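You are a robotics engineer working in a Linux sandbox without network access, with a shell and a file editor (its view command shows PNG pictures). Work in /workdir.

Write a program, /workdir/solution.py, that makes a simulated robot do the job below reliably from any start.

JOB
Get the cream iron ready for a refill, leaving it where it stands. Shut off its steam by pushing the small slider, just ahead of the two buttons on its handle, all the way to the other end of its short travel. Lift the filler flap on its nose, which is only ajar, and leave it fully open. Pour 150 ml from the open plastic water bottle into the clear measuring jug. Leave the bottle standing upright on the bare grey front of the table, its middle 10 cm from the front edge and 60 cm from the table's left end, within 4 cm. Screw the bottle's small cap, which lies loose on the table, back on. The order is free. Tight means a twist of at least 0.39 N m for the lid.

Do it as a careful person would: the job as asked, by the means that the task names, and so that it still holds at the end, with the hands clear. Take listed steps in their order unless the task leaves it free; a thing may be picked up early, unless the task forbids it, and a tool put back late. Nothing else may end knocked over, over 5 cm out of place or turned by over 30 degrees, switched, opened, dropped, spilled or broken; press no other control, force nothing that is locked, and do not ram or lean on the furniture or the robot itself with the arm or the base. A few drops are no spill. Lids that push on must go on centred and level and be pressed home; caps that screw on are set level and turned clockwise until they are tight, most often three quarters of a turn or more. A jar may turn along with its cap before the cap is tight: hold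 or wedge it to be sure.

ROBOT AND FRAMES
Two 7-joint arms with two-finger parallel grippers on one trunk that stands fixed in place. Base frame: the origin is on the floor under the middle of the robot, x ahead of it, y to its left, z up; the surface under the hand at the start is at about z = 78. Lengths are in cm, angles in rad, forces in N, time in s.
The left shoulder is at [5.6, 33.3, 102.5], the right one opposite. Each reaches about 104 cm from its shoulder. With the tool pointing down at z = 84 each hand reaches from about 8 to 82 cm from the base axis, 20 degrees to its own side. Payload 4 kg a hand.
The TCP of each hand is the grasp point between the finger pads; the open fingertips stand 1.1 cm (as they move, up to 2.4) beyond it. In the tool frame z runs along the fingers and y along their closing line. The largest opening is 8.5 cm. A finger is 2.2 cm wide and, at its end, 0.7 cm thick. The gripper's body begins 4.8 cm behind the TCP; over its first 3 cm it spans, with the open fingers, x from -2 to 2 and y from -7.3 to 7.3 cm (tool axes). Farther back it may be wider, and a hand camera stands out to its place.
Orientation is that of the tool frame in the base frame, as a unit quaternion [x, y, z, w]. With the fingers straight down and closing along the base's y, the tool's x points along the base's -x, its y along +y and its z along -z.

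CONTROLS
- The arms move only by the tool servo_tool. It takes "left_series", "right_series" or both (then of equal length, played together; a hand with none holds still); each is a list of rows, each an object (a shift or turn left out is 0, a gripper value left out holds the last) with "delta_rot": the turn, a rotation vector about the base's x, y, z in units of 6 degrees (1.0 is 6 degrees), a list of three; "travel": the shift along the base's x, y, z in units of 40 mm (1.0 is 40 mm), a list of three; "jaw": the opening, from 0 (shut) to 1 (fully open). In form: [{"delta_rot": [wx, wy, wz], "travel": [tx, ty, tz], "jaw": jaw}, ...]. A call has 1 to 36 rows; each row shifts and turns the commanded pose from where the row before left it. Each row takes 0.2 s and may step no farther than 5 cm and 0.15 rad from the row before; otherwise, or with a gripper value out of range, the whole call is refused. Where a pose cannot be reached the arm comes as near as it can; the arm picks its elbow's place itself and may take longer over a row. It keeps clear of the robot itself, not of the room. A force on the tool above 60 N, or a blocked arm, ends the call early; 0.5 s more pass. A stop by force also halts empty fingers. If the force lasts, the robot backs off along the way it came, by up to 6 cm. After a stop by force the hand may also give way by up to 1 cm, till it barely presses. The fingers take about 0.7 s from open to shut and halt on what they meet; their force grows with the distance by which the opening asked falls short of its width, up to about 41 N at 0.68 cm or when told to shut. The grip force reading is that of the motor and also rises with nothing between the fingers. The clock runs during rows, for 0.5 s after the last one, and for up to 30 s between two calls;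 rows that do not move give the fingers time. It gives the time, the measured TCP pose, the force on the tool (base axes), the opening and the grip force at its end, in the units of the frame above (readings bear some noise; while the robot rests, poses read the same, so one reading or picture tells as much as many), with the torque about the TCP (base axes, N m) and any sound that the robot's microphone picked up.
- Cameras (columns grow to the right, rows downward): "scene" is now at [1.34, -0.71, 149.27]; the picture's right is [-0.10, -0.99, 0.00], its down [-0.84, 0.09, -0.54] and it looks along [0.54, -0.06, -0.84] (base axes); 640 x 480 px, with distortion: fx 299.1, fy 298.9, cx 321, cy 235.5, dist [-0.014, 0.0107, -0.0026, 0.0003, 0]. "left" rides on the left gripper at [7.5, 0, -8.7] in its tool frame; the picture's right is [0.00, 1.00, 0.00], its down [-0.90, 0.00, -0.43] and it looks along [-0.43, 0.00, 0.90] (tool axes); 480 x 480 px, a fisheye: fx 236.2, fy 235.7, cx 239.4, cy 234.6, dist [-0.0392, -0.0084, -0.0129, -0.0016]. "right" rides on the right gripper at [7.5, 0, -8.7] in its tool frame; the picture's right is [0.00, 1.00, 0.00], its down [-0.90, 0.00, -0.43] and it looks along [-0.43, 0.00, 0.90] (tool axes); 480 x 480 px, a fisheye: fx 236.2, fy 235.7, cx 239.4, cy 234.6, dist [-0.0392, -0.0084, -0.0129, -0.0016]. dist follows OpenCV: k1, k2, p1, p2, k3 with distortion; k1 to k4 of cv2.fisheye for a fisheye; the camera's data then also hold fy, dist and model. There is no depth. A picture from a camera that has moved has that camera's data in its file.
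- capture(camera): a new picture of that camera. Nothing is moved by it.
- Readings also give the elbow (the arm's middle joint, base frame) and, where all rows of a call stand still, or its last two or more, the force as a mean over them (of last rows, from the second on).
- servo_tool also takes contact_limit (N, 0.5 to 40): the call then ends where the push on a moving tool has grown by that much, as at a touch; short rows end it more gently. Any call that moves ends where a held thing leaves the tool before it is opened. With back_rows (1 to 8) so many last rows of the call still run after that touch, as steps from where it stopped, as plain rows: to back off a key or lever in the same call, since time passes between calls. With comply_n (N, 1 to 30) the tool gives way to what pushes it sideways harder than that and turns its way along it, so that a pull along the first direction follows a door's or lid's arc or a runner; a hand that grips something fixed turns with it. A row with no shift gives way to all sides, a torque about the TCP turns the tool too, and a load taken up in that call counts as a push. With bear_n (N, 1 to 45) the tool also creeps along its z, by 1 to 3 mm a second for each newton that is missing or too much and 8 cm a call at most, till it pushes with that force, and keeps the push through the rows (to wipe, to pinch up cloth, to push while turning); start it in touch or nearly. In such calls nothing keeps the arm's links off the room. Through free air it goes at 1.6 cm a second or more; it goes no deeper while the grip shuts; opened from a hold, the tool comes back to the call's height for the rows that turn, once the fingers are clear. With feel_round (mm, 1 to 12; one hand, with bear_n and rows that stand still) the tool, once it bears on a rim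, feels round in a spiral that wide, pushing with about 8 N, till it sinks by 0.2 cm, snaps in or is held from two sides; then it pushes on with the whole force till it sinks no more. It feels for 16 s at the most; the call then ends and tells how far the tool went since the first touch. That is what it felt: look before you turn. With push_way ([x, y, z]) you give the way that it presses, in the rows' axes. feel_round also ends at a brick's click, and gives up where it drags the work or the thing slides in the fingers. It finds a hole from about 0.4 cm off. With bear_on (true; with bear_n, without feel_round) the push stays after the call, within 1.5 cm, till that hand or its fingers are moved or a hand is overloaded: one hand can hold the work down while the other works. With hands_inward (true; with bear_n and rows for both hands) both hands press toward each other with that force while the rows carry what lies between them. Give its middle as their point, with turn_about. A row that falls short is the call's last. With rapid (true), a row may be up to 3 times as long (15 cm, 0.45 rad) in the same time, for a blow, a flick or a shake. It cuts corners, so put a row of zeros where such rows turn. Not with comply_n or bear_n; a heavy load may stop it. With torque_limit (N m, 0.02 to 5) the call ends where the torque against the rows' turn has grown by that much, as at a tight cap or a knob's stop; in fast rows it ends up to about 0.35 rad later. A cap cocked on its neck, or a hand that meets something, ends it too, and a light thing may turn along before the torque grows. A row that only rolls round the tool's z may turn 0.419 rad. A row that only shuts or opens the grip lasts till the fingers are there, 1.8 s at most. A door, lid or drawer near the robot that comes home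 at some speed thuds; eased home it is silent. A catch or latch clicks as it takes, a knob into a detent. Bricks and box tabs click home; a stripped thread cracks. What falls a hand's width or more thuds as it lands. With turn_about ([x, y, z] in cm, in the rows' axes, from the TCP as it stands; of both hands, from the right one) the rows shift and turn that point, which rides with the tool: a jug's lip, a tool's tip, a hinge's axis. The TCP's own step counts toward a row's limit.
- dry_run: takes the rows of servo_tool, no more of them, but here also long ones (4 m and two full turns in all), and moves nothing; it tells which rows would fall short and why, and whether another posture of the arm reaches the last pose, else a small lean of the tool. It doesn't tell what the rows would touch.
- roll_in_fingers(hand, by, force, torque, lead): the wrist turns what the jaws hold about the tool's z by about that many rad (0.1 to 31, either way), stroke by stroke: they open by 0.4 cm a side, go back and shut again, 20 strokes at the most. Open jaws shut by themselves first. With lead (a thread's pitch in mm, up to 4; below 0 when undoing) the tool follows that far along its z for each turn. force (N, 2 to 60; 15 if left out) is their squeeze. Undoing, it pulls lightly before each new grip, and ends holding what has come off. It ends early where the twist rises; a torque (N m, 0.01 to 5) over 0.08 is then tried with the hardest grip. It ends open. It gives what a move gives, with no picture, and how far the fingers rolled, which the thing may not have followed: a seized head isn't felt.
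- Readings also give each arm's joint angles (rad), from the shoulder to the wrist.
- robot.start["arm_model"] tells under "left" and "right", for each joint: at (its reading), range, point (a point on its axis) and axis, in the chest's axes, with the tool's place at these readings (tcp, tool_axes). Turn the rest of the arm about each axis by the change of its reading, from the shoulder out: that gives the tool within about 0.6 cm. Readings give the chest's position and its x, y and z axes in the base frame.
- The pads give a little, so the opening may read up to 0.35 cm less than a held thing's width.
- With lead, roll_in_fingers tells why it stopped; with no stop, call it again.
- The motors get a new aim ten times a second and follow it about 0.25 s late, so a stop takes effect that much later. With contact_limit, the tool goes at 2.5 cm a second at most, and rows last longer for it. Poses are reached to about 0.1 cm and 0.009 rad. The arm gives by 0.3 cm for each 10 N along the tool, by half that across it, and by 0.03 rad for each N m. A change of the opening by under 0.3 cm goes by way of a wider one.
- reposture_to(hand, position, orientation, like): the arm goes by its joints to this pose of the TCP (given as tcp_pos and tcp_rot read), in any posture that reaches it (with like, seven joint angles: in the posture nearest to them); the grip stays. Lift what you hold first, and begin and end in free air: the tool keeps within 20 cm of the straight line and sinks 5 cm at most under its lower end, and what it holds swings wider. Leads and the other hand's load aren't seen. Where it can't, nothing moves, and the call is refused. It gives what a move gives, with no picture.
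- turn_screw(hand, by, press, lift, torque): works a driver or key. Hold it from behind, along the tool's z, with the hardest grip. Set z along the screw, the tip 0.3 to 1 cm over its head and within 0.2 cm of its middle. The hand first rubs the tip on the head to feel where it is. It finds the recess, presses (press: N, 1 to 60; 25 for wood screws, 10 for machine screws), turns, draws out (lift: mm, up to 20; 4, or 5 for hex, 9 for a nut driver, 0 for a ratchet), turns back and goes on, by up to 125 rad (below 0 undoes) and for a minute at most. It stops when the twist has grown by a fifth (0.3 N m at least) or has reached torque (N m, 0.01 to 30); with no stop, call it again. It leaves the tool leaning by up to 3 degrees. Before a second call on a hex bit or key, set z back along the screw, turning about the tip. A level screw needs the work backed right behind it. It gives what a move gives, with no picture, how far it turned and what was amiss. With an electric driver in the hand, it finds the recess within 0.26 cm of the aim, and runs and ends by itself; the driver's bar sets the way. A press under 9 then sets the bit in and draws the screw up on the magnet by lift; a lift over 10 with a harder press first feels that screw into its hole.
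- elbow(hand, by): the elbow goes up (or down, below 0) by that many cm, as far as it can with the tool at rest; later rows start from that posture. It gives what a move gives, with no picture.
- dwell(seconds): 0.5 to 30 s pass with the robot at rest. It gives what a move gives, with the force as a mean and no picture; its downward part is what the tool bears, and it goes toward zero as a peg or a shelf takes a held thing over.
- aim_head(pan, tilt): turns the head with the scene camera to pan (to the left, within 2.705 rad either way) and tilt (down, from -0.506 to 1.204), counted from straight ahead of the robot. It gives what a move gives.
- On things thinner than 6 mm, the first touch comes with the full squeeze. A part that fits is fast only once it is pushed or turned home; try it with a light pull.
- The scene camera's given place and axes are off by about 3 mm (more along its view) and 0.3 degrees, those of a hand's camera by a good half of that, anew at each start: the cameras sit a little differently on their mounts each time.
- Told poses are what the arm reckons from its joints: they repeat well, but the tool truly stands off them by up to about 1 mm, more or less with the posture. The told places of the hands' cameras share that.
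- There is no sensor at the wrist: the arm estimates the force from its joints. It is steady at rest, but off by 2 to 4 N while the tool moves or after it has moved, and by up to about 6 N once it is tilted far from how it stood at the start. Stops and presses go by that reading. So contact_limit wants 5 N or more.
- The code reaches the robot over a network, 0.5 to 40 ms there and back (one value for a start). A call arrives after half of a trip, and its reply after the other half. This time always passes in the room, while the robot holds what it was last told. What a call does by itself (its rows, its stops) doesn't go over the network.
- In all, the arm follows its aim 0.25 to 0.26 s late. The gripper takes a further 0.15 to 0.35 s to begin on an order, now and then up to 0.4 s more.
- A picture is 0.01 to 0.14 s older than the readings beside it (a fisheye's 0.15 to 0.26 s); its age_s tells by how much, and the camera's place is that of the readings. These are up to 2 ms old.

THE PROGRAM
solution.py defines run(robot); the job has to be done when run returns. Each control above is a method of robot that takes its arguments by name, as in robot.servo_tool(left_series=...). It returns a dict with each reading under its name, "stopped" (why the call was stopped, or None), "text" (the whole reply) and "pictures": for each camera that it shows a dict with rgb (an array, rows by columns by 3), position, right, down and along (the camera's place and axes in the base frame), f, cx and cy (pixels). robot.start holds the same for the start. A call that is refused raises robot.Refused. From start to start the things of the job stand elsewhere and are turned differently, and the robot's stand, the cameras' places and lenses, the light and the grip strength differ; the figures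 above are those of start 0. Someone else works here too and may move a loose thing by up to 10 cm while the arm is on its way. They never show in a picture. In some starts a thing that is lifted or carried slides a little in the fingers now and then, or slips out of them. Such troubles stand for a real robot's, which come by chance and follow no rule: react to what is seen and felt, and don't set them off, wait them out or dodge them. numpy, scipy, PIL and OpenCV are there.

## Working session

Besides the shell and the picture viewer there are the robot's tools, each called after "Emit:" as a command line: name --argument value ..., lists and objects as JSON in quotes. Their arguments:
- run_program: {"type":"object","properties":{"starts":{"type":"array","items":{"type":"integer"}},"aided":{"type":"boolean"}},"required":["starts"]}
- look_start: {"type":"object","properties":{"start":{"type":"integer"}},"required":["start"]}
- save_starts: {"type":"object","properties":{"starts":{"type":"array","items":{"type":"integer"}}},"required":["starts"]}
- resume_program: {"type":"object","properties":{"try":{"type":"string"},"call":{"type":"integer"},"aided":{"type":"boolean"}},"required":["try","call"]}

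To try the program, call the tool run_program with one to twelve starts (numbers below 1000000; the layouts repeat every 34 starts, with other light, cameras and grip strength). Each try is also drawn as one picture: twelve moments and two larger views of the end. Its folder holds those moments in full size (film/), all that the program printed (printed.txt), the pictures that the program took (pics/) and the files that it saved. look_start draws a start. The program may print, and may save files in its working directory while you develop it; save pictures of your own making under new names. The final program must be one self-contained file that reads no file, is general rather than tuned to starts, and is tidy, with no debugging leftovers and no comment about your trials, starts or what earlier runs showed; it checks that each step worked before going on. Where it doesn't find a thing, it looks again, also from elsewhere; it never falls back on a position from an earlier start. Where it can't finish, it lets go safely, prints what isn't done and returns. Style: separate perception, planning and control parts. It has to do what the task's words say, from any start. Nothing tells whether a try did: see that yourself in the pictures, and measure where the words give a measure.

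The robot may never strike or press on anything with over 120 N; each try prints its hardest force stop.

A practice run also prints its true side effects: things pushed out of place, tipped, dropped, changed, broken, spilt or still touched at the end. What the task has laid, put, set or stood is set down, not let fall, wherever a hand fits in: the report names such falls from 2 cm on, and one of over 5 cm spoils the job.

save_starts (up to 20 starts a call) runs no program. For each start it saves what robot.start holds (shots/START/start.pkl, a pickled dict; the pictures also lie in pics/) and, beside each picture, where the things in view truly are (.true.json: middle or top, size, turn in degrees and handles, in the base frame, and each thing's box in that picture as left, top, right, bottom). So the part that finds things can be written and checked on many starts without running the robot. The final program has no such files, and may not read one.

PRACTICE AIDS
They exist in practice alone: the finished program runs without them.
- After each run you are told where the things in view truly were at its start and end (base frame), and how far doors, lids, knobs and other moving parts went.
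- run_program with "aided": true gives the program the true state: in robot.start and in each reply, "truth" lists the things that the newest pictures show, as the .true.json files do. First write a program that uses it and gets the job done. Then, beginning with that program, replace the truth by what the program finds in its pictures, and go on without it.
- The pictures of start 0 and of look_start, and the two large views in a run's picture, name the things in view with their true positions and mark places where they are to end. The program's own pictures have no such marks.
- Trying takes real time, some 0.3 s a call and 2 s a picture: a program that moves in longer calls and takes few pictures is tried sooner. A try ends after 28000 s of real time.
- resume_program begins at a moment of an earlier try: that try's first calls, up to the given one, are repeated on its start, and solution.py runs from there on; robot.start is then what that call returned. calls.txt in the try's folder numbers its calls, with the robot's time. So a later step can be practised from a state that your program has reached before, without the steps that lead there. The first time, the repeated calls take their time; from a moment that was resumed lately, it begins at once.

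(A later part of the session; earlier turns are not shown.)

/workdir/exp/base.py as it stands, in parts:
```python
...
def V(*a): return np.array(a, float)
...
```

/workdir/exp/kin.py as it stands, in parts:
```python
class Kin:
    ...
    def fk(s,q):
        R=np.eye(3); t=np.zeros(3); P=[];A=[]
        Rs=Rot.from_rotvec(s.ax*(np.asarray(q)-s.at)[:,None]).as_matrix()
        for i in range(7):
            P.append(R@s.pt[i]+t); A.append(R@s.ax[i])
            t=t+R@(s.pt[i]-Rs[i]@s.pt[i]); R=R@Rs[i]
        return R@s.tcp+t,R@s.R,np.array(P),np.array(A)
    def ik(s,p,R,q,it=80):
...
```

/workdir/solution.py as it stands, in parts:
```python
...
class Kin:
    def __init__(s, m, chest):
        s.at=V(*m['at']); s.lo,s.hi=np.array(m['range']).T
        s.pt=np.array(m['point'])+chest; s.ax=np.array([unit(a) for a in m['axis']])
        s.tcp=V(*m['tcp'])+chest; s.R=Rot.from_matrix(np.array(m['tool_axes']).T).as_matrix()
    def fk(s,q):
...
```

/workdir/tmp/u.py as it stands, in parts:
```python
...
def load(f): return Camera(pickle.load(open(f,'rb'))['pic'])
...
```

View /workdir/tmp/a.png

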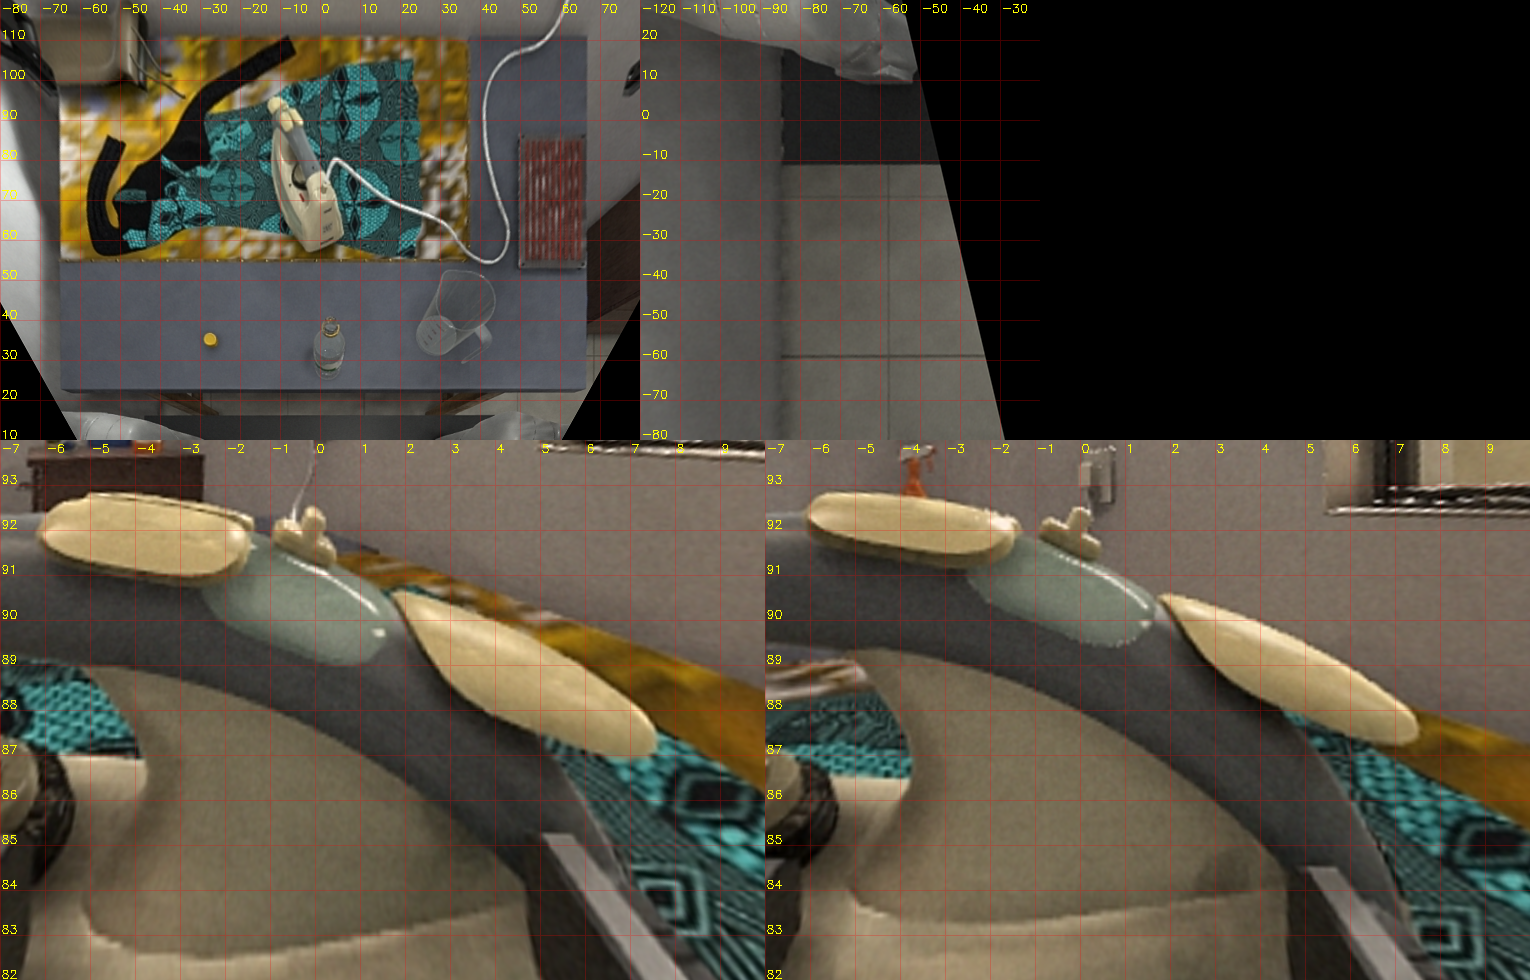

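View /workdir/tmp/b.png

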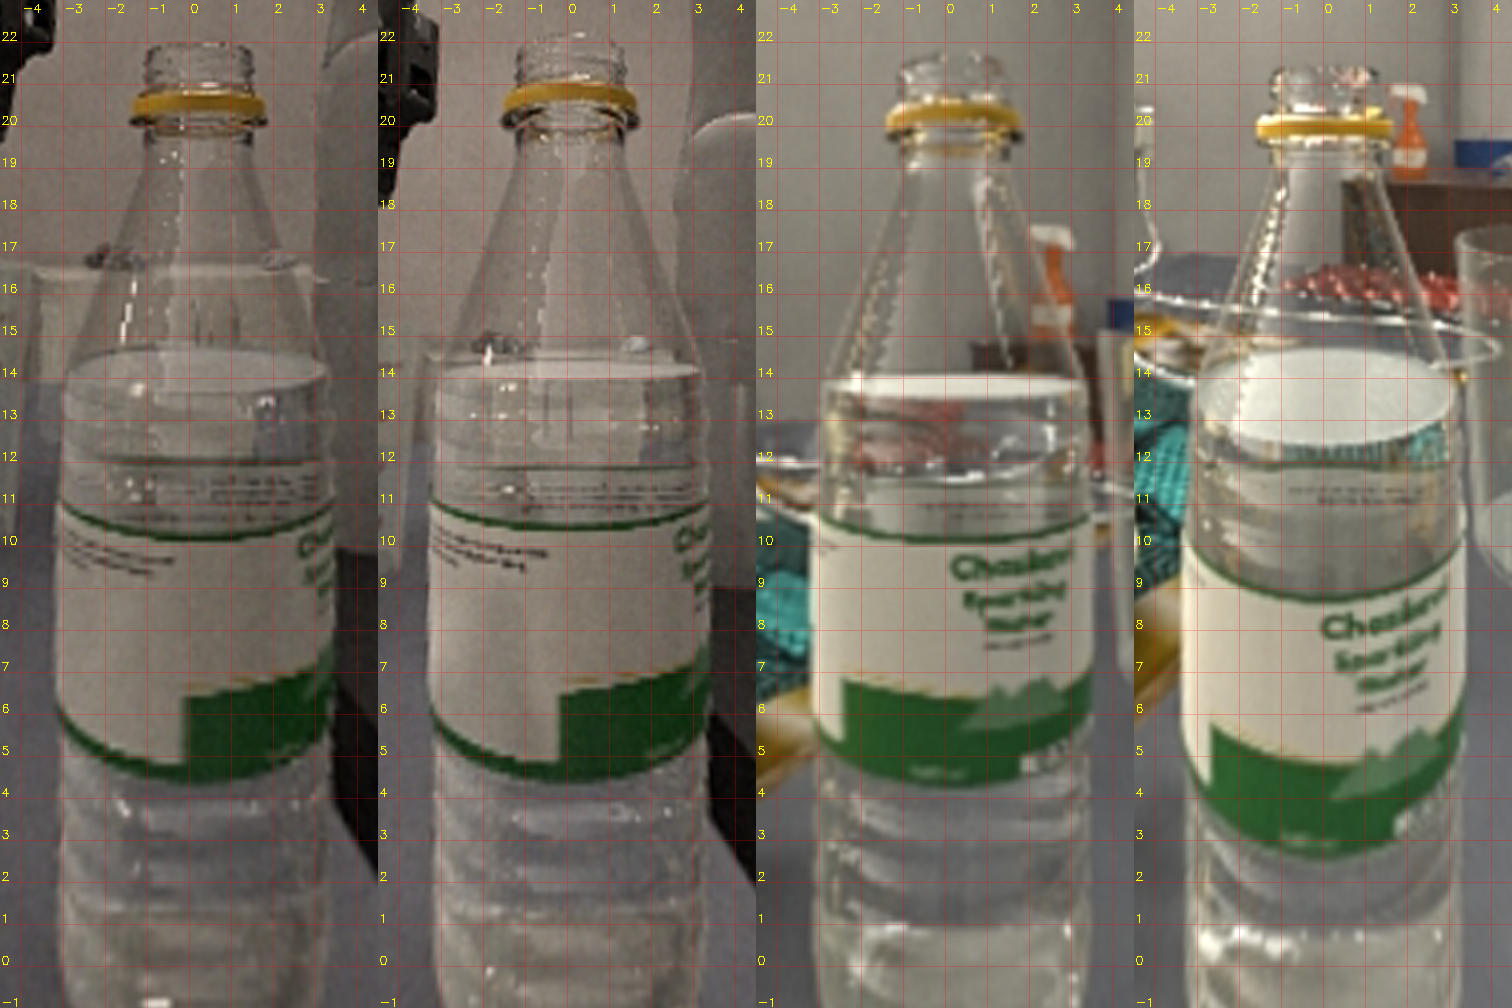

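```bash
cd /workdir; cat > tmp/k2.py <<'E'
exec(open('tmp/u.py').read())
d=pickle.load(open('shots/1/start.pkl','rb'))
K={h:Kin(d['arm_model'][h],V(*d['chest position'])) for h in('left','right')}
for h,q0,p,Q,q1 in pickle.load(open('runs/005_start1/log.pkl','rb')):
    k=K[h]; q=np.array(q0); x,X,_,_=k.fk(q); w=Rot.from_matrix(Q@X.T).as_rotvec()
    for t in np.linspace(0,1,40):
        q=k.ik(x+(p-x)*t,Rot.from_rotvec(w*t).as_matrix()@X,q)
        if q is None: break
    print(h,np.array(q1), None if q is None else q-q1, None if q is None else k.fk(q)[2][3]-k.fk(q1)[2][3])
E
python3 tmp/k2.py
```

```text
left [-0.15  0.56  0.19  1.5  -1.24  1.26  1.96] [ 0.01 -0.    0.02  0.01 -0.01  0.01  0.  ] [-0.03 -0.31  0.05]
left [-0.09  1.03 -0.04  1.51 -1.72  1.1   2.52] [ 0.01  0.01  0.02 -0.   -0.01  0.02  0.  ] [ 0.17 -0.31 -0.22]
left [-0.14  1.23 -0.09  1.45 -1.81  1.27  2.72] [-0.01  0.   -0.02 -0.    0.01 -0.01 -0.  ] [-0.02  0.39 -0.11]
left [-0.16  1.32 -0.13  1.39 -1.82  1.35  2.75] [ 0.   -0.    0.01  0.01 -0.01 -0.01  0.02] [-0.01 -0.13  0.12]
left [-0.14  1.47  0.    0.72 -1.46  1.55  2.21] [ 0.    0.    0.01 -0.01 -0.01  0.01 -0.02] [ 0.01 -0.06 -0.05]
left [-0.11  0.56  0.25  1.5  -1.27  1.29  1.97] [-0.   -0.01 -0.01  0.01  0.   -0.01  0.  ] [-0.2   0.07  0.12]
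right [ 0.2   0.34 -0.33  1.42  0.16  0.88 -0.1 ] [-0.02  0.   -0.02  0.    0.   -0.    0.  ] [ 0.03 -0.23  0.  ]
right [ 0.36  0.79 -0.24  1.06  0.26  0.79 -0.16] [ 0.    0.01 -0.   -0.01  0.01  0.01 -0.01] [ 0.12  0.14 -0.17]
right [ 0.37  0.69 -0.17  1.37  0.31  0.4  -0.26] [-0.  0. -0. -0.  0.  0.  0.] [ 0.01 -0.01 -0.  ]
right [ 0.68  0.71  0.16  1.31  0.34  0.5  -0.67] [-0. -0. -0.  0.  0.  0. -0.] [ 0.01 -0.05  0.02]
right [-0.04  0.85 -0.68  1.23  0.26  0.56  0.39] [-0.    0.   -0.01  0.    0.01  0.   -0.  ] [ 0.08 -0.15 -0.09]
right [ 0.11  0.35 -0.46  1.42  0.22  0.88 -0.14] [-0.    0.   -0.01  0.    0.02  0.   -0.01] [ 0.07 -0.03 -0.02]
right [-0.35 -0.08 -0.38  2.1  -0.16  0.98  0.75] [-0.03  0.   -0.02 -0.   -0.01  0.    0.01] [0.18 0.02 0.01]
left [-0.23  0.34  0.21  2.   -0.97  1.52  2.45] [ 0.01  0.    0.01 -0.   -0.    0.01 -0.  ] [ 0.13 -0.05 -0.04]
left [-0.15  0.74  0.07  2.25 -1.07  1.34  3.01] [-0.01 -0.   -0.01  0.   -0.   -0.01  0.  ] [-0.06  0.18  0.03]
left [-0.5   1.11 -0.41  2.2  -0.99  1.02  3.06] [-0.03  0.01 -0.04 -0.    0.02 -0.04 -0.03] [-0.36  1.06 -0.45]
left [-0.58  1.41 -0.61  2.16 -0.94  0.87  3.06] [-0.02  0.01 -0.03 -0.    0.03 -0.03 -0.04] [-0.42  0.75 -0.47]
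```

```bash
cd /workdir; cat > src/a_head.py <<'E'
"""Gets the iron ready for a refill: pours the water, stands and caps the bottle,
shuts the steam slider and opens the filler flap.

Lengths are in cm and angles in rad, in the robot's base frame unless noted.
The parts are: geometry helpers, perception, planning, control, and the job itself.
"""
from dataclasses import dataclass, field

import cv2
import numpy as np
from scipy import ndimage, optimize
from scipy.spatial.transform import Rotation

deg = np.radians
UP = np.array([0.0, 0.0, 1.0])
HANDS = ("left", "right")
OTHER = {"left": "right", "right": "left"}


class StepFailed(Exception):
    """A step could not be done, or its check came out wrong."""


# ======================================================================================
# Geometry helpers (all of them take stacks of values as well as single ones)
# ======================================================================================

def vec(*parts):
    return np.stack(np.broadcast_arrays(*parts), axis=-1).astype(float)


def norm(v):
    return np.linalg.norm(v, axis=-1)


def unit(v):
    return v / np.maximum(norm(v), 1e-9)[..., None]


def scaled(amount, v):
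    return np.asarray(amount, float)[..., None] * v


def flat(v):
    return v * np.array([1.0, 1.0, 0.0])


def bearing(angle):
    return vec(np.cos(angle), np.sin(angle), 0.0)


def heading_of(v):
    return np.arctan2(v[..., 1], v[..., 0])


def wrap(angle):
    return (angle + np.pi) % (2 * np.pi) - np.pi


def rotation(rotvec):
    return Rotation.from_rotvec(np.array(rotvec, float)).as_matrix()


def turn_between(start, end):
    return Rotation.from_matrix(end @ np.swapaxes(start, -1, -2)).as_rotvec()


def apply(rot, v):
    return (rot @ np.asarray(v, float)[..., None])[..., 0]


def tool_frame(heading, pitch, roll=0.0):
    """Fingers toward `heading`, `pitch` below level; at roll 0 the camera is on top."""
    along = scaled(np.cos(pitch), bearing(heading)) - scaled(np.sin(pitch), UP)
    top = scaled(np.sin(pitch), bearing(heading)) + scaled(np.cos(pitch), UP)
    return np.stack([top, np.cross(along, top), along], axis=-1) @ rotation(scaled(roll, UP))


def circle(centre, radius, angles):
    return np.asarray(centre)[..., None, :] + radius * bearing(angles)

E
cat > src/c_plan.py <<'E'

# ======================================================================================
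# Planning: arm model, obstacles, and a search over families of routes
# ======================================================================================

class ArmModel:
    """Kinematics of one arm, for many postures at once."""

    TURN_WEIGHT = 30.0

    def __init__(self, hand, model, chest_pos, chest_axes):
        self.hand = hand
        self.zero = np.array(model["at"])
        self.low, self.high = np.array(model["range"]).T
        self.points = np.array(model["point"]) @ chest_axes + chest_pos
        self.axes = unit(np.array(model["axis"]) @ chest_axes)
        self.tcp = np.array(model["tcp"]) @ chest_axes + chest_pos
        self.tool = Rotation.from_matrix((np.array(model["tool_axes"]) @ chest_axes).T).as_matrix()
        self.skew = np.cross(np.eye(3), self.axes[:, None, :])
        self.shoulder = self.points[1]

    def forward(self, postures):
        """TCP place, tool frame, and each joint's place and axis."""
        angle = (postures - self.zero)[..., None, None]
        turns = np.eye(3) + np.sin(angle) * self.skew + (1 - np.cos(angle)) * (self.skew @ self.skew)
        rot, place = turns[:, 0], np.tile(self.points[0], (len(postures), 1))
        places, axes = [place], [rot @ self.axes[0]]
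        for i in range(1, 7):
            place = place + rot @ (self.points[i] - self.points[i - 1])
            places.append(place)
            axes.append(rot @ self.axes[i])
            rot = rot @ turns[:, i]
        tcp = place + rot @ (self.tcp - self.points[6])
        return tcp, rot @ self.tool, np.stack(places, axis=1), np.stack(axes, axis=1)

    def solve(self, pos, rot, postures, rounds):
        """Least joint motion toward the poses, as the servo does it; tells which got there."""
        for _ in range(rounds):
            tcp, tool, places, axes = self.forward(postures)
            error = np.hstack([pos - tcp, self.TURN_WEIGHT * turn_between(tool, rot)])
            rates = np.concatenate([np.cross(axes, tcp[:, None] - places), self.TURN_WEIGHT * axes], axis=2)
            gram = np.swapaxes(rates, 1, 2) @ rates + np.eye(6)
            step = (rates @ np.linalg.solve(gram, error[..., None]))[..., 0]
            step *= np.minimum(1.0, 0.5 / (np.abs(step).max(axis=1) + 1e-9))[:, None]
            postures = np.clip(postures + step, self.low, self.high)
        return postures, norm(error) < 0.5

    def strain(self, postures):
        """Cost of being near a joint's end or near full stretch."""
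        margin = np.minimum(postures - self.low, self.high - postures)
        margin[:, 3] = np.minimum(margin[:, 3] + 0.1, postures[:, 3] - 0.15)
        cost = (np.maximum(0.0, 0.35 - margin) ** 2).sum(axis=1) * 100
        return np.where(margin.min(axis=1) < 0.06, np.inf, cost)

    def spheres(self, postures, opening=8.5, load=None):
        """Centres and radii of spheres that cover the arm, then the hand, then its load."""
        tcp, tool, places, _ = self.forward(postures)
        links = np.einsum("sj,njk->nsk", LINK_SPHERES[:, :3], places[:, [1, 3, 5]])
        side = opening / 2
        fingers = [(0, s * y, z, r) for s in (-1, 1) for y, z, r in
                   ((side + 0.3, 0.6, 1.3), (side + 1.0, -2.0, 1.7), (3.0 + side / 2, -5.5, 2.3))]
        carried = np.vstack([WRIST_SPHERES, fingers] + ([] if load is None else [load]))
        centres = tcp[:, None] + carried[:, :3] @ np.swapaxes(tool, 1, 2)
        return np.concatenate([links, centres], axis=1), np.r_[LINK_SPHERES[:, 3], carried[:, 3]]


# Weights of shoulder, elbow and wrist, and a radius.
LINK_SPHERES = np.array([(1 - t, t, 0, 5.5) for t in (0.35, 0.55, 0.75)] + [(0, 1, 0, 7.5)]
                        + [(0, 1 - t, t, 5.0) for t in (0.25, 0.5, 0.75)] + [(0, 0, 1, 6.8)])
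# Tool frame: x, y, z and a radius. The last two are the palm and the hand camera.
WRIST_SPHERES = np.array([(0, 0, -24, 4.6), (0, 0, -18, 4.6), (5.5, -2.5, -16, 3.0), (5.5, 2.5, -16, 3.0),
                          (0, 0, -13, 4.2), (0, 0, -8.5, 3.8), (8.2, 0, -10.2, 2.8)])
FIRST_HAND_SPHERE = len(LINK_SPHERES) + len(WRIST_SPHERES) - 2


def cylinder(centre, radius, top):
    def distance(points):
        out = norm(points[..., :2] - centre[:2]) - radius
        above = points[..., 2] - top
        return np.hypot(np.maximum(out, 0), np.maximum(above, 0)) + np.minimum(np.maximum(out, above), 0)
    return distance


def box(origin, heading, low, high):
    frame = rotation(heading * UP)

    def distance(points):
        local = (points - origin) @ frame
        out = np.maximum(np.array(low) - local, local - np.array(high))
        return norm(np.maximum(out, 0)) + np.minimum(out.max(axis=-1), 0)
    return distance


def balls(centres, radii):
    def distance(points):
        squared = (points ** 2).sum(-1)[..., None] - 2 * points @ centres.T + (centres ** 2).sum(-1)
        return (np.sqrt(np.maximum(squared, 0)) - radii).min(axis=-1)
    return distance


@dataclass
class Leg:
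    """One straight piece of a route, given by the pose at its end."""
    pos: np.ndarray
    rot: np.ndarray
    near: tuple = ()          # things that the hand and its load are meant to come close to
    opening: float = 8.5
    load: np.ndarray = None   # spheres in the tool frame


@dataclass
class Plan:
    hand: str
    choice: np.ndarray
    posture: np.ndarray
    legs: list
    cost: float


class Planner:
    """Finds, for one arm among named obstacles, routes and ways between postures."""

    LEAST_GAP, GOOD_GAP = 0.8, 5.0

    def __init__(self, arm, obstacles, posture, rng):
        self.arm, self.obstacles, self.posture, self.rng = arm, obstacles, posture, rng

    def gaps(self, postures, near=(), opening=8.5, load=None):
        centres, radii = self.arm.spheres(postures, opening, load)
        gaps = np.full(centres.shape[:2], np.inf)
        for name, distance in self.obstacles:
            end = FIRST_HAND_SPHERE if name in near else None
            gaps[:, :end] = np.minimum(gaps[:, :end], distance(centres[:, :end]) - radii[:end])
        return gaps

    def cost(self, postures, leg):
        gaps = self.gaps(postures, leg.near, leg.opening, leg.load)
        cost = (np.maximum(0.0, self.GOOD_GAP - gaps) ** 2).sum(axis=1) * 0.3 + self.arm.strain(postures)
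        return np.where(gaps.min(axis=1) < self.LEAST_GAP, np.inf, cost)

    def trace(self, postures, legs, cost):
        """Adds the cost of following the legs from these postures; infinite where that fails."""
        postures = postures.copy()
        for start, leg in zip(legs, legs[1:]):
            live = np.flatnonzero(np.isfinite(cost))
            if not len(live):
                break
            shift, turn = leg.pos - start.pos, turn_between(start.rot, leg.rot)
            steps = int(max(norm(shift[live]).max() / 4, norm(turn[live]).max() / 0.2)) + 1
            worst = np.zeros(len(cost))
            for share in np.arange(1, steps + 1) / steps:
                moved, reached = self.arm.solve(start.pos[live] + share * shift[live],
                                                rotation(share * turn[live]) @ start.rot[live], postures[live], 3)
                cost[live] += 0.5 * norm(moved - postures[live])
                postures[live] = moved
                worst[live] = np.maximum(worst[live], np.where(reached, self.cost(moved, leg), np.inf))
                live = live[np.isfinite(worst[live])]
                if not len(live):
                    break
            cost += worst
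        return cost

    def search(self, family, ranges, from_here=False, count=1200, rounds=3):
        """The best route of a family, or None.

        `family` turns columns of choices, drawn from `ranges`, into legs and a cost of its own.
        The first leg is where the route begins: the present pose, or else any posture for it.
        """
        low, high = np.array(ranges, float).T
        choices, postures, costs = np.empty((0, len(low))), np.empty((0, 7)), np.empty(0)
        for spent in range(rounds + 4):
            new = self.rng.uniform(low, high, (count, len(low)))
            seeds = self.rng.uniform([-2, -0.5, -2, 0.6, -3, -2, -3], [2, 1.6, 2, 2.4, 3, 2, 3], (count, 7))
            if len(costs):
                parents = self.rng.integers(len(costs), size=count * 2 // 3)
                spread = self.rng.choice([0.02, 0.08], (len(parents), 1)) * self.rng.normal(size=(len(parents), len(low)))
                new[:len(parents)] = np.clip(choices[parents] + spread * (high - low), low, high)
                seeds[:len(parents)] = postures[parents] + 0.2 * self.rng.normal(size=(len(parents), 7))
            legs, cost = self._routes(family, new)
            if from_here:
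                seeds = np.tile(self.posture, (count, 1))
            else:
                seeds, reached = self.arm.solve(legs[0].pos, legs[0].rot, seeds, 20)
                cost += np.where(reached, self.cost(seeds, legs[0]), np.inf) + 0.5 * norm(seeds - self.posture)
            costs = np.r_[costs, self.trace(seeds, legs, cost)]
            best = np.argsort(costs)[:min(25, np.isfinite(costs).sum())]
            choices, postures, costs = np.vstack([choices, new])[best], np.vstack([postures, seeds])[best], costs[best]
            if len(costs) >= 10 and spent + 1 >= rounds:
                break
        if not len(costs):
            return None
        legs = [Leg(leg.pos[0], leg.rot[0], leg.near, leg.opening, leg.load)
                for leg in self._routes(family, choices[:1])[0]]
        return Plan(self.arm.hand, choices[0], postures[0], legs, costs[0])

    @staticmethod
    def _routes(family, choices):
        legs, cost = family(*choices.T)
        count = len(choices)
        legs = [Leg(np.broadcast_to(leg.pos, (count, 3)), np.broadcast_to(leg.rot, (count, 3, 3)),
                    leg.near, leg.opening, leg.load) for leg in legs]
        return legs, np.zeros(count) + cost

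    def way_to(self, goal, opening=8.5):
        """Postures to pass on a clear way to `goal` by the joints, or None."""
        ends = np.array([self.posture, goal])
        end_gaps = np.minimum(self.gaps(ends, opening=opening).min(axis=1) - 0.3, self.GOOD_GAP)
        shares = np.linspace(0, 1, 15)[:, None]
        for spread in (0.3, 0.6, 1.0, 1.4):
            vias = ends[0] + self.rng.uniform(0, 1, (300, 1, 1)) * np.array([[0.5], [0.5]]) * (goal - ends[0])
            vias[:, 1] += 0.5 * (goal - ends[0])
            vias += spread * (self.rng.normal(size=(300, 1, 7)) * 0.7 + self.rng.normal(size=(300, 2, 7)) * 0.4)
            vias[0] = ends[0] + np.array([[1 / 3], [2 / 3]]) * (goal - ends[0])
            vias = np.clip(vias, self.arm.low + 0.2, self.arm.high - 0.2)
            stops = np.concatenate([np.tile(ends[0], (300, 1, 1)), vias, np.tile(goal, (300, 1, 1))], axis=1)
            passed = (stops[:, :-1, None] + shares * np.diff(stops, axis=1)[:, :, None]).reshape(-1, 7)
            wanted = np.minimum.reduce([end_gaps[0] + 6 * norm(passed - ends[0]), end_gaps[1] + 6 * norm(passed - goal),
                                        np.full(len(passed), self.GOOD_GAP)])
            clear = (self.gaps(passed, opening=opening).min(axis=1) >= wanted).reshape(300, -1).all(axis=1)
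            if clear[0]:
                return [goal]
            if clear.any():
                lengths = np.where(clear, norm(np.diff(stops, axis=1)).sum(axis=1), np.inf)
                return list(stops[np.argmin(lengths), 1:])
        return None

E
cat > src/e_control.py <<'E'

# ======================================================================================
# Control: moves, grips and pictures
# ======================================================================================

class Controller:
    """The robot's calls, with its newest readings."""

    ROW_TIME, MOST_ROWS = 0.2, 36

    def __init__(self, robot):
        self.robot = robot
        self.readings = dict(robot.start)
        chest = np.array(self.readings["chest position"]), np.array(self.readings["chest axes"])
        self.arms = {hand: ArmModel(hand, robot.start["arm_model"][hand], *chest) for hand in HANDS}

    def call(self, name, **arguments):
        reply = getattr(self.robot, name)(**arguments)
        self.readings.update(reply)
        return reply

    def pose(self, hand):
        return (np.array(self.readings[hand + "_tcp_pos"]),
                Rotation.from_quat(self.readings[hand + "_tcp_rot"]).as_matrix())

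    def posture(self, hand):
        return np.array(self.readings[hand + "_joint angles"])

    def opening(self, hand):
        return self.readings[hand + "_grip_width"]

    def force(self, hand):
        return np.array(self.readings[hand + "_ft_force"])

    def play(self, hand, poses, **options):
        """Steps through the poses, from the first one; tells why it was stopped, if it was."""
        rows = [{"travel": ((pos - last_pos) / 4).tolist(), "delta_rot": (turn_between(last_rot, rot) / deg(6)).tolist()}
                for (last_pos, last_rot), (pos, rot) in zip(poses, poses[1:])]
        for first in range(0, len(rows), self.MOST_ROWS):
            stopped = self.call("servo_tool", **{hand + "_series": rows[first:first + self.MOST_ROWS]}, **options)["stopped"]
            if stopped:
                return stopped
        return None

    def glide(self, hand, pos, rot=None, speed=15.0, turn_speed=0.5, **options):
        """A straight move that starts and ends gently; tells why it was stopped, if it was."""
        start_pos, start_rot = self.pose(hand)
        shift = pos - start_pos
        turn = np.zeros(3) if rot is None else turn_between(start_rot, rot)
        rows = int(max(norm(shift) / speed, norm(turn) / turn_speed) * np.pi / 2 / self.ROW_TIME) + 2
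        shares = 0.5 - 0.5 * np.cos(np.linspace(0, np.pi, rows + 1))
        return self.play(hand, [(start_pos + s * shift, rotation(s * turn) @ start_rot) for s in shares], **options)

    def move(self, hand, pos, rot=None, **options):
        """A glide that has to arrive."""
        stopped = self.glide(hand, pos, rot, **options)
        now_pos, now_rot = self.pose(hand)
        if stopped or norm(now_pos - pos) > 1.0 or (rot is not None and norm(turn_between(now_rot, rot)) > 0.06):
            raise StepFailed(f"the {hand} hand did not arrive ({stopped or 'out of reach'})")

    def creep(self, hand, shift, limit, speed=1.0):
        """Goes slowly until the hand meets something; tells whether it did."""
        pos, rot = self.pose(hand)
        rows = int(norm(shift) / speed / self.ROW_TIME) + 1
        return self.play(hand, [(pos + s * shift, rot) for s in np.linspace(0, 1, rows + 1)], contact_limit=limit) is not None

    def swing(self, hand, postures):
        """Goes by the joints through the postures, in pieces short enough to stay on that way."""
        for goal in postures:
            start = self.posture(hand)
            pieces = int(np.abs((goal - start) * [1, 1, 1, 1, 0.6, 0.6, 0.3]).max() / 0.8) + 1
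            for share in np.arange(1, pieces + 1) / pieces:
                posture = start + share * (goal - start)
                pos, rot = self.arms[hand].forward(posture[None])[:2]
                try:
                    stopped = self.call("reposture_to", hand=hand, position=pos[0].tolist(), like=posture.tolist(),
                                        orientation=Rotation.from_matrix(rot[0]).as_quat().tolist())["stopped"]
                except self.robot.Refused as refusal:
                    raise StepFailed(f"the {hand} arm cannot change its posture ({refusal})") from None
                if stopped:
                    raise StepFailed(f"the {hand} arm was stopped ({stopped})")

    def set_jaw(self, hand, opening):
        self.call("servo_tool", **{hand + "_series": [{"jaw": float(np.clip(opening / 8.5, 0, 1))}]})
        return self.opening(hand)

    def wait(self, seconds):
        self.call("dwell", seconds=seconds)

E
cat > exp/hard.py <<'E'
import pickle, time
np.set_printoptions(precision=2, suppress=True, linewidth=160)
class X:
    def __init__(s,robot,bottle,jug,jyaw,cap,slider,front=22,left=60):
        s.c=Controller(robot); s.rng=np.random.default_rng(0); s.bottle=bottle; s.jug=jug; s.jyaw=jyaw; s.cap=cap; s.slider=slider; s.front=front; s.left=left; s.iyaw=deg(25.6)
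    def planner(s,h,skip=()):
        O=[('table',box(np.zeros(3),0,(s.front,-200,0),(300,200,78))),('wall',box(np.zeros(3),0,(-300,s.left+16,0),(300,300,300))),
           ('wall',box(np.zeros(3),0,(s.front+88,-300,0),(300,300,300))),('robot',cylinder(vec(-5,0,0),6,170)),('robot',balls(vec(-2,0,150)[None],12)),
           ('robot',box(np.zeros(3),0,(-30,-100,0),(30,100,75))),
           ('jug',cylinder(s.jug,6.5,92.5)),('handle',cylinder(s.jug+8.5*bearing(s.jyaw),2.5,92)),('cap',cylinder(s.cap,1.6,79.3)),
           ('iron',box(flat(s.slider),s.iyaw,(-20.5,-6.4,0),(9,6.4,92.5))),('cord',cylinder(s.slider-15*bearing(s.iyaw)+vec(0,-3,0),5,96))]
        if s.bottle is not None: O+=[('bottle',cylinder(s.bottle,3.2,92)),('bottle',cylinder(s.bottle,2,99.5))]
        o=s.c.arms[OTHER[h]]; c,r=o.spheres(s.c.posture(OTHER[h])[None],s.c.opening(OTHER[h]))
        O+=[('robot',balls(c[0],r+1)),('robot',cylinder(o.shoulder,7,110))]
        O+=[('robot',cylinder(s.c.arms[h].shoulder,5.5,92))]
        return Planner(s.c.arms[h],[x for x in O if x[0] not in skip],s.c.posture(h),s.rng)
    def begin(s,plan):
        t=time.process_time(); w=s.planner(plan.hand).way_to(plan.posture,s.c.opening(plan.hand)); 
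        print('way',None if w is None else len(w),round(time.process_time()-t,1),plan.hand,plan.choice,plan.cost)
        s.c.swing(plan.hand,w); print('posture off',s.c.posture(plan.hand)-plan.posture)
    def park(s,h):
        sg=1 if h=='left' else -1
        p=s.planner(h).search(lambda a:([Leg(vec(38,sg*42,122),tool_frame(a,deg(70)))],0),[(-0.1,0.1)],count=200); s.begin(p)
    def snap(s,cam,name):
        p=s.c.call('capture',camera=cam)['pictures'][cam]
        pickle.dump({'pic':p,'st':{k:v for k,v in s.c.readings.items() if k not in('pictures','arm_model')}},open(f'{name}.pkl','wb'))
    def say(s,h,t=''):
        r=s.c.readings; print(t,r['clock'],s.c.pose(h)[0],'F',s.c.force(h),'M',r[h+'_moment'],'w',s.c.opening(h),r[h+'_gripper_force'],r['stopped'])
CAMP=vec(7.5,0,-8.7); LOOK=unit(vec(-0.43,0,0.9))
E
cat > exp/e4.py <<'E'
def run(robot):
    jy=deg(-120); J=vec(35.6,-22.8,78)-2*bearing(jy); B=vec(48.9,26.8,78); G=vec(32,0,78)
    x=X(robot,B,J,jy,vec(34,22,78),vec(75.1,2,91.5)); c=x.c
    x.park('right')
    P=deg(8); H=10.0
    ax=tool_frame(0,P).T@UP
    load=np.array([list(ax*(z-H))+[3.3] for z in(3.3,7,11)])
    def pour_pose(h2,phi,th):
        d=bearing(h2+phi); T=rotation(scaled(th,np.cross(UP,d)))
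        lip=J+UP*(14.5+4)-1.5*d
        return lip-apply(T,UP*(21.3-H)+1.1*d), T@tool_frame(h2,P)
    def fam(h1,h2,phi,h3):
        R1=tool_frame(h1,P); R2=tool_frame(h2,P); R3=tool_frame(h3,P); g=B+UP*H
        p0,Rp0=pour_pose(h2,phi,deg(68)); p1,Rp1=pour_pose(h2,phi,deg(89))
        low=flat(p0)+UP*(78+H+2.5); kw=dict(near=('bottle','table'),load=load,opening=6.4)
        return [Leg(g-11*R1[...,2],R1),Leg(g,R1,('bottle',)),Leg(g+2.5*UP,R1,**kw),Leg(low,R2,**kw),Leg(p0,Rp0,**kw),Leg(p1,Rp1,**kw),Leg(p0,Rp0,**kw),Leg(low,R2,**kw),
                Leg(G+UP*(H+2.5),R3,**kw),Leg(G+UP*H,R3,**kw),Leg(G+UP*H-11*R3[...,2],R3,('bottle',))], 20*np.cos(phi)**2
    t=time.process_time()
    pl=x.planner('left').search(fam,[(-np.pi,1),(-np.pi,0.5),(-2,2),(-np.pi,0.5)]); print('plan',time.process_time()-t)
    x.begin(pl); L=pl.legs; h='left'; h1,h2,phi,h3=pl.choice
    x.snap(h,'g0')
    c.move(h,L[1].pos,L[1].rot,speed=6); x.snap(h,'g1'); c.set_jaw(h,0); x.say(h,'grip'); x.snap(h,'g2'); x.bottle=None
    c.move(h,L[2].pos,speed=4); x.say(h,'lift')
    c.move(h,L[3].pos,L[3].rot,speed=12); x.snap(h,'g3')
    # watcher
    def wf(a,pt,d):
        R=tool_frame(a,pt); return [Leg(J+2*UP-apply(R,scaled(d,LOOK)+CAMP),R)], (pt-deg(15))**2*20+(d-22)*0.5+10*np.maximum(0,np.cos(a-(h2+phi)))
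    w=x.planner('right').search(wf,[(-1,3),(0,0.8),(22,30)]); x.begin(w)
    x.snap('right','w00'); x.snap('scene','s00')
    c.move(h,L[4].pos,L[4].rot,speed=8,turn_speed=0.4); x.say(h,'68')
    for i,th in enumerate([68,72,75,78,80,82,83,84]):
        p,R=pour_pose(h2,phi,deg(th)); c.move(h,p,R,speed=3,turn_speed=0.06); 
        x.snap('right',f'w{th}a'); c.wait(4); x.say(h,f'th {th}'); x.snap('right',f'w{th}b')
        if th in(75,82): x.snap('left',f'l{th}'); x.snap('scene',f's{th}')
    print(c.readings['truth']); print(c.readings['text'][:100])
    c.move(h,L[6].pos,L[6].rot,speed=8,turn_speed=0.4)
    c.move(h,L[7].pos,L[7].rot,speed=8,turn_speed=0.4); x.snap('right','w99'); x.snap('left','l99')
    c.move(h,L[8].pos,L[8].rot,speed=10); print(c.creep(h,-3.5*UP,5)); x.say(h,'down')
    c.set_jaw(h,8.5); c.move(h,L[10].pos,L[10].rot,speed=6); x.snap('left','l100')
E
cat src/a_head.py src/c_plan.py src/e_control.py exp/hard.py exp/e4.py > solution.py
```

```text
(no output)
```

Emit:
run_program --starts '[0]' --aided true

```text
start 0: the program crashed; ended at 7 s after 1 calls; force stops 0; side effects: none; picture: runs/006_start0/film.png
truly, at the start (base frame, cm): iron's filler flap middle [79.1, 3.9, 88.7], turned to 20.0 degrees (shut 0.0, open 100.0); water bottle middle [48.9, 26.8, 88.6], turned -151.0 degrees; measuring jug middle [35.6, -22.8, 85.2], turned -120.0 degrees; bare front of the table top [37.0, -6.0, 78.0], turned -90.0 degrees; lid middle [34.0, 22.0, 78.6], turned -90.0 degrees; iron's spray button middle [72.6, -0.3, 91.7], slid to -0.0 (shut 0.0, open 0.3); iron's steam burst button middle [71.8, 1.5, 91.7], slid to -0.0 (shut 0.0, open 0.3); iron's heat dial middle [67.7, -1.5, 85.3], turned to 0.0 degrees (shut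 0.0, open 270.0); steam iron middle [70.0, -0.5, 85.1], turned 26.0 degrees
truly, at the end (base frame, cm): iron's steam slider middle [75.1, 2.0, 91.5], slid to 0.8 (shut 0.0, open 0.8); iron's filler flap middle [79.1, 3.9, 88.7], turned to 20.0 degrees (shut 0.0, open 100.0); water bottle middle [48.9, 26.8, 88.6], turned -151.0 degrees; measuring jug middle [35.6, -22.8, 85.2], turned -120.0 degrees; bare front of the table top [37.0, -6.0, 78.0], turned -90.0 degrees; lid middle [34.0, 22.0, 78.6], turned -90.0 degrees
truly, parts that move: iron's filler flap turns from 0 (shut) to 100 (open) degrees: 20 at the start, 20 to 20 on the way, 20 at the end; iron's spray button slides from 0 (shut) to 3 (open) mm: -0 at the start, -0 to -0 on the way, -0 at the end; iron's steam burst button slides from 0 (shut) to 3 (open) mm: -0 at the start, -0 to -0 on the way, -0 at the end; iron's heat dial turns from 0 (shut) to 270 (open) degrees: 0 at the start, 0 to 0 on the way, 0 at the end; iron's steam slider slides from 0 (shut) to 8 (open) mm: 8 at the start, 8 to 8 on the way, 8 at the end
way 1 0.5 right [0.1] 1.1166261181863615
posture off [ 0.04  0.    0.03 -0.    0.01  0.   -0.01]
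plan 1.005096307
Traceback (most recent call last):
  File "solution.py", line 445, in run
    x.begin(pl); L=pl.legs; h='left'; h1,h2,phi,h3=pl.choice
    ~~~~~~~^^^^
  File "solution.py", line 414, in begin
    t=time.process_time(); w=s.planner(plan.hand).way_to(plan.posture,s.c.opening(plan.hand));
                                       ^^^^^^^^^
AttributeError: 'NoneType' object has no attribute 'hand'
```

```bash
cd /workdir; cut -c1-220 runs/$(ls runs | tail -1)/printed.txt
```

```text
way 1 0.5 right [0.1] 1.1166261181863615
posture off [ 0.04  0.    0.03 -0.    0.01  0.   -0.01]
plan 1.005096307
Traceback (most recent call last):
  File "solution.py", line 445, in run
    x.begin(pl); L=pl.legs; h='left'; h1,h2,phi,h3=pl.choice
    ~~~~~~~^^^^
  File "solution.py", line 414, in begin
    t=time.process_time(); w=s.planner(plan.hand).way_to(plan.posture,s.c.opening(plan.hand));
                                       ^^^^^^^^^
AttributeError: 'NoneType' object has no attribute 'hand'
```

```bash
cd /workdir; cat > tmp/fake.py <<'E'
import pickle,sys,numpy as np
from scipy.spatial.transform import Rotation
class Fake:
    class Refused(Exception): pass
    def __init__(s,start,ns):
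        s.start=pickle.load(open(f'/workdir/shots/{start}/start.pkl','rb')); s.st={k:v for k,v in s.start.items() if k not in('arm_model',)}
        s.ns=ns; s.arms={h:ns['ArmModel'](h,s.start['arm_model'][h],np.array(s.start['chest position']),np.array(s.start['chest axes'])) for h in('left','right')}
        s.st['truth']=[]
    def setq(s,h,q):
        p,R=s.arms[h].forward(q[None])[:2]; s.st[h+'_joint angles']=q.tolist(); s.st[h+'_tcp_pos']=p[0].tolist(); s.st[h+'_tcp_rot']=Rotation.from_matrix(R[0]).as_quat().tolist()
    def servo_tool(s,**kw):
        for h in('left','right'):
            if h+'_series' not in kw: continue
            q=np.array(s.st[h+'_joint angles'])[None]; p,R=s.arms[h].forward(q)[:2]
            assert len(kw[h+'_series'])<=36
            for r in kw[h+'_series']:
                t=np.array(r.get('travel',[0,0,0]))*4; w=np.array(r.get('delta_rot',[0,0,0]))*np.radians(6)
                assert np.linalg.norm(t)<=5 and np.linalg.norm(w)<=0.15
                p=p+t; R=Rotation.from_rotvec(w).as_matrix()@R
                q,_=s.arms[h].solve(p,R,q,4); s.st['clock']+=0.2
                if 'jaw' in r: s.st[h+'_grip_width']=r['jaw']*8.5
            s.setq(h,q[0])
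        return dict(s.st)
    def reposture_to(s,hand,position,orientation,like): s.setq(hand,np.array(like)); return dict(s.st)
    def dwell(s,seconds): return dict(s.st)
    def aim_head(s,**k): return dict(s.st)
    def capture(s,camera): return {'stopped':None,'pictures':{camera:s.start['pictures'][camera]}}
if __name__=='__main__':
    import os,types; m=types.ModuleType('sol'); sys.modules['sol']=m; ns=m.__dict__
    exec(compile(open('/workdir/solution.py').read(),'solution.py','exec'),ns)
    os.makedirs('/tmp/fk',exist_ok=True); os.chdir('/tmp/fk'); ns['run'](Fake(int(sys.argv[1]),ns))
E
cat > tmp/dbg.py <<'E'
_tr=Planner.trace
def trace(self,postures,legs,cost):
    out=[np.isfinite(cost).sum()]
    for k in range(2,len(legs)+1): out.append(np.isfinite(_tr(self,postures,legs[:k],cost.copy())).sum())
    print('alive',[int(o) for o in out]); return _tr(self,postures,legs,cost)
Planner.trace=trace
E
cat src/a_head.py src/c_plan.py src/e_control.py exp/hard.py tmp/dbg.py exp/e4.py > solution.py; python3 tmp/fake.py 0 2>&1 | tail -22
```

```text
alive [167]
way 1 0.5 right [0.1] 1.1166261181863615
posture off [0. 0. 0. 0. 0. 0. 0.]
alive [69, 66, 66, 1, 1, 0, 0, 0, 0, 0, 0]
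alive [67, 62, 62, 1, 0, 0, 0, 0, 0, 0, 0]
alive [79, 73, 73, 1, 1, 1, 1, 1, 0, 0, 0]
alive [76, 72, 71, 1, 1, 0, 0, 0, 0, 0, 0]
alive [71, 68, 68, 1, 1, 0, 0, 0, 0, 0, 0]
alive [73, 69, 69, 0, 0, 0, 0, 0, 0, 0, 0]
alive [82, 76, 75, 0, 0, 0, 0, 0, 0, 0, 0]
plan 3.3061941710000005
Traceback (most recent call last):
  File "/workdir/tmp/fake.py", line 31, in <module>
    os.makedirs('/tmp/fk',exist_ok=True); os.chdir('/tmp/fk'); ns['run'](Fake(int(sys.argv[1]),ns))
                                                               ~~~~~~~~~^^^^^^^^^^^^^^^^^^^^^^^^^^^
  File "solution.py", line 451, in run
    x.begin(pl); L=pl.legs; h='left'; h1,h2,phi,h3=pl.choice
    ~~~~~~~^^^^
  File "solution.py", line 414, in begin
    t=time.process_time(); w=s.planner(plan.hand).way_to(plan.posture,s.c.opening(plan.hand));
                                       ^^^^^^^^^
AttributeError: 'NoneType' object has no attribute 'hand'
```

```bash
cd /workdir; python3 - <<'E'
s=open('src/c_plan.py').read()
a=s.index('    def trace(self'); b=s.index('    @staticmethod\n    def _routes')
s=s[:a]+'''    def trace(self, postures, legs, cost):
        """Adds the cost of following the legs from these postures; a failure costs more the sooner it comes."""
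        postures = postures.copy()
        live = np.flatnonzero(np.isfinite(cost))
        for index, (start, leg) in enumerate(zip(legs, legs[1:])):
            if not len(live):
                break
            shift, turn = leg.pos - start.pos, turn_between(start.rot, leg.rot)
            steps = int(max(norm(shift[live]).max() / 4, norm(turn[live]).max() / 0.2)) + 1
            worst = np.zeros(len(cost))
            for share in np.arange(1, steps + 1) / steps:
                moved, reached = self.arm.solve(start.pos[live] + share * shift[live],
                                                rotation(share * turn[live]) @ start.rot[live], postures[live], 3)
                here = np.where(reached, self.cost(moved, leg), np.inf)
                passed = np.isfinite(here)
                cost[live] += np.where(passed, 0.5 * norm(moved - postures[live]), self.FAILED * (len(legs) - index))
                postures[live] = moved
                live = live[passed]
                worst[live] = np.maximum(worst[live], here[passed])
                if not len(live):
                    break
            cost += worst
        return cost

    def search(self, family, ranges, from_here=False, count=800, rounds=3):
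        """The best route of a family, or None.

        `family` turns columns of choices, drawn from `ranges`, into legs and a cost of its own.
        The first leg is where the route begins: the present pose, or else any posture for it.
        Each round varies the best routes so far, until `rounds` rounds have had a clear one.
        """
        low, high = np.array(ranges, float).T
        choices, postures, costs = np.empty((0, len(low))), np.empty((0, 7)), np.empty(0)
        good_rounds = 0
        for _ in range(rounds + 5):
            new = self.rng.uniform(low, high, (count, len(low)))
            seeds = self.rng.uniform([-2, -0.5, -2, 0.6, -3, -2, -3], [2, 1.6, 2, 2.4, 3, 2, 3], (count, 7))
            if len(costs):
                bred = count * 3 // 4
                parents = self.rng.integers(len(costs), size=bred)
                spread = self.rng.choice([0.015, 0.06], (bred, 1)) * self.rng.normal(size=(bred, len(low)))
                varied = np.clip(choices[parents] + spread * (high - low), low, high)
                new[:bred] = np.where(self.rng.random(varied.shape) < 0.25, new[:bred], varied)
                seeds[:bred] = postures[parents] + 0.25 * self.rng.normal(size=(bred, 7))
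            legs, cost = self._routes(family, new)
            if from_here:
                seeds = np.tile(self.posture, (count, 1))
            else:
                seeds, reached = self.arm.solve(legs[0].pos, legs[0].rot, seeds, 20)
                cost += np.where(reached, self.cost(seeds, legs[0]), np.inf) + 0.5 * norm(seeds - self.posture)
            costs = np.r_[costs, self.trace(seeds, legs, cost)]
            best = np.argsort(costs)[:min(40, np.isfinite(costs).sum())]
            choices, postures, costs = np.vstack([choices, new])[best], np.vstack([postures, seeds])[best], costs[best]
            good_rounds += bool(len(costs) and costs[0] < self.FAILED)
            if good_rounds >= rounds:
                break
        if not good_rounds:
            return None
        legs = [Leg(leg.pos[0], leg.rot[0], leg.near, leg.opening, leg.load)
                for leg in self._routes(family, choices[:1])[0]]
        return Plan(self.arm.hand, choices[0], postures[0], legs, costs[0])

'''+s[b:]
s=s.replace("LEAST_GAP, GOOD_GAP = 0.8, 5.0","LEAST_GAP, GOOD_GAP = 0.8, 5.0\n    FAILED = 1e4")
open('src/c_plan.py','w').write(s)
E
cat > tmp/dbg.py <<'E'
_tr=Planner.trace
def trace(self,postures,legs,cost):
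    c=_tr(self,postures,legs,cost); f=c[np.isfinite(c)]
    print('died at',np.bincount(len(legs)-(f//1e4).astype(int),minlength=len(legs)+1), f.min() if len(f) else None); return c
Planner.trace=trace
E
cat src/a_head.py src/c_plan.py src/e_control.py exp/hard.py tmp/dbg.py exp/e4.py > solution.py; python3 tmp/fake.py 0 2>&1 | tail -42
```

```text
died at [ 0 90] 1.1229671227439122
died at [  0 171] 1.1172790258804226
died at [  0 173] 1.1167914627211042
way 1 0.5 right [0.1] 1.1167914627211042
posture off [0. 0. 0. 0. 0. 0. 0.]
died at [ 1  1 44  0  0  0  0  0  0  0  0  0] 90008.14795441144
died at [  8   2 362   0   0   0   0   0   0   0   0   0] 90005.98358754952
died at [  0   0 430   1   0   0   0   0   0   0   0   0] 80044.84113660858
died at [  3   0 423   5   2   0   0   2   0   0   0   0] 40054.710061122234
died at [  4   0 371  12   4   0   1  14   0   0   0   0] 40053.72490381601
died at [  1   1 258  55  16   0   6  43   0   0   0   3] 61.26747769609274
died at [  0   0 262  20   5   0  18  84   1   1   0   9] 55.279869107592944
died at [  1   0 274  17   4   0  12  93   3   3   0  26] 54.05445709192822
plan 1.834413805
way 3 0.5 left [-0.89 -1.76  0.81 -1.63] 54.05445709192822
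posture off [ 0.  0. -0.  0.  0.  0.  0.]
grip 3.400000000000001 [48.9 26.8 88. ] F [0. 0. 0.] M [0.0, 0.0, 0.0] w 0.0 0.1 None
lift 4.600000000000001 [48.9 26.8 90.5] F [0. 0. 0.] M [0.0, 0.0, 0.0] w 0.0 0.1 None
died at [ 0 70] 4.751174003534677
died at [  0 423] 3.9027036575156915
died at [  0 464] 3.268800296563166
way 1 0.3 right [ 2.15  0.31 26.05] 3.268800296563166
posture off [ 0.  0. -0.  0.  0.  0.  0.]
68 15.399999999999977 [ 29.43 -10.97  93.29] F [0. 0. 0.] M [0.0, 0.0, 0.0] w 0.0 0.1 None
th 68 15.799999999999976 [ 29.43 -10.97  93.29] F [0. 0. 0.] M [0.0, 0.0, 0.0] w 0.0 0.1 None
th 72 17.999999999999968 [ 29.31 -10.8   94.05] F [0. 0. 0.] M [0.0, 0.0, 0.0] w 0.0 0.1 None
th 75 19.599999999999962 [ 29.25 -10.71  94.64] F [0. 0. 0.] M [0.0, 0.0, 0.0] w 0.0 0.1 None
th 78 21.199999999999957 [ 29.2  -10.65  95.23] F [0. 0. 0.] M [0.0, 0.0, 0.0] w 0.0 0.1 None
th 80 22.399999999999952 [ 29.18 -10.61  95.62] F [0. 0. 0.] M [0.0, 0.0, 0.0] w 0.0 0.1 None
th 82 23.599999999999948 [ 29.17 -10.6   96.02] F [0. 0. 0.] M [0.0, 0.0, 0.0] w 0.0 0.1 None
th 83 24.399999999999945 [ 29.16 -10.59  96.21] F [0. 0. 0.] M [0.0, 0.0, 0.0] w 0.0 0.1 None
th 84 25.199999999999942 [ 29.16 -10.59  96.41] F [0. 0. 0.] M [0.0, 0.0, 0.0] w 0.0 0.1 None
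[]
clock: 0.0
left_tcp_pos: [37.55, 26.49, 116.42]
left_tcp_rot: [0.003, 1.0, 0.001, -0.002]
left_ft_fo
False
down 37.19999999999999 [32. -0. 87.] F [0. 0. 0.] M [0.0, 0.0, 0.0] w 0.0 0.1 None
```

```bash
cd /workdir; cat src/a_head.py src/c_plan.py src/e_control.py exp/hard.py exp/e4.py > solution.py
```

```text
(no output)
```

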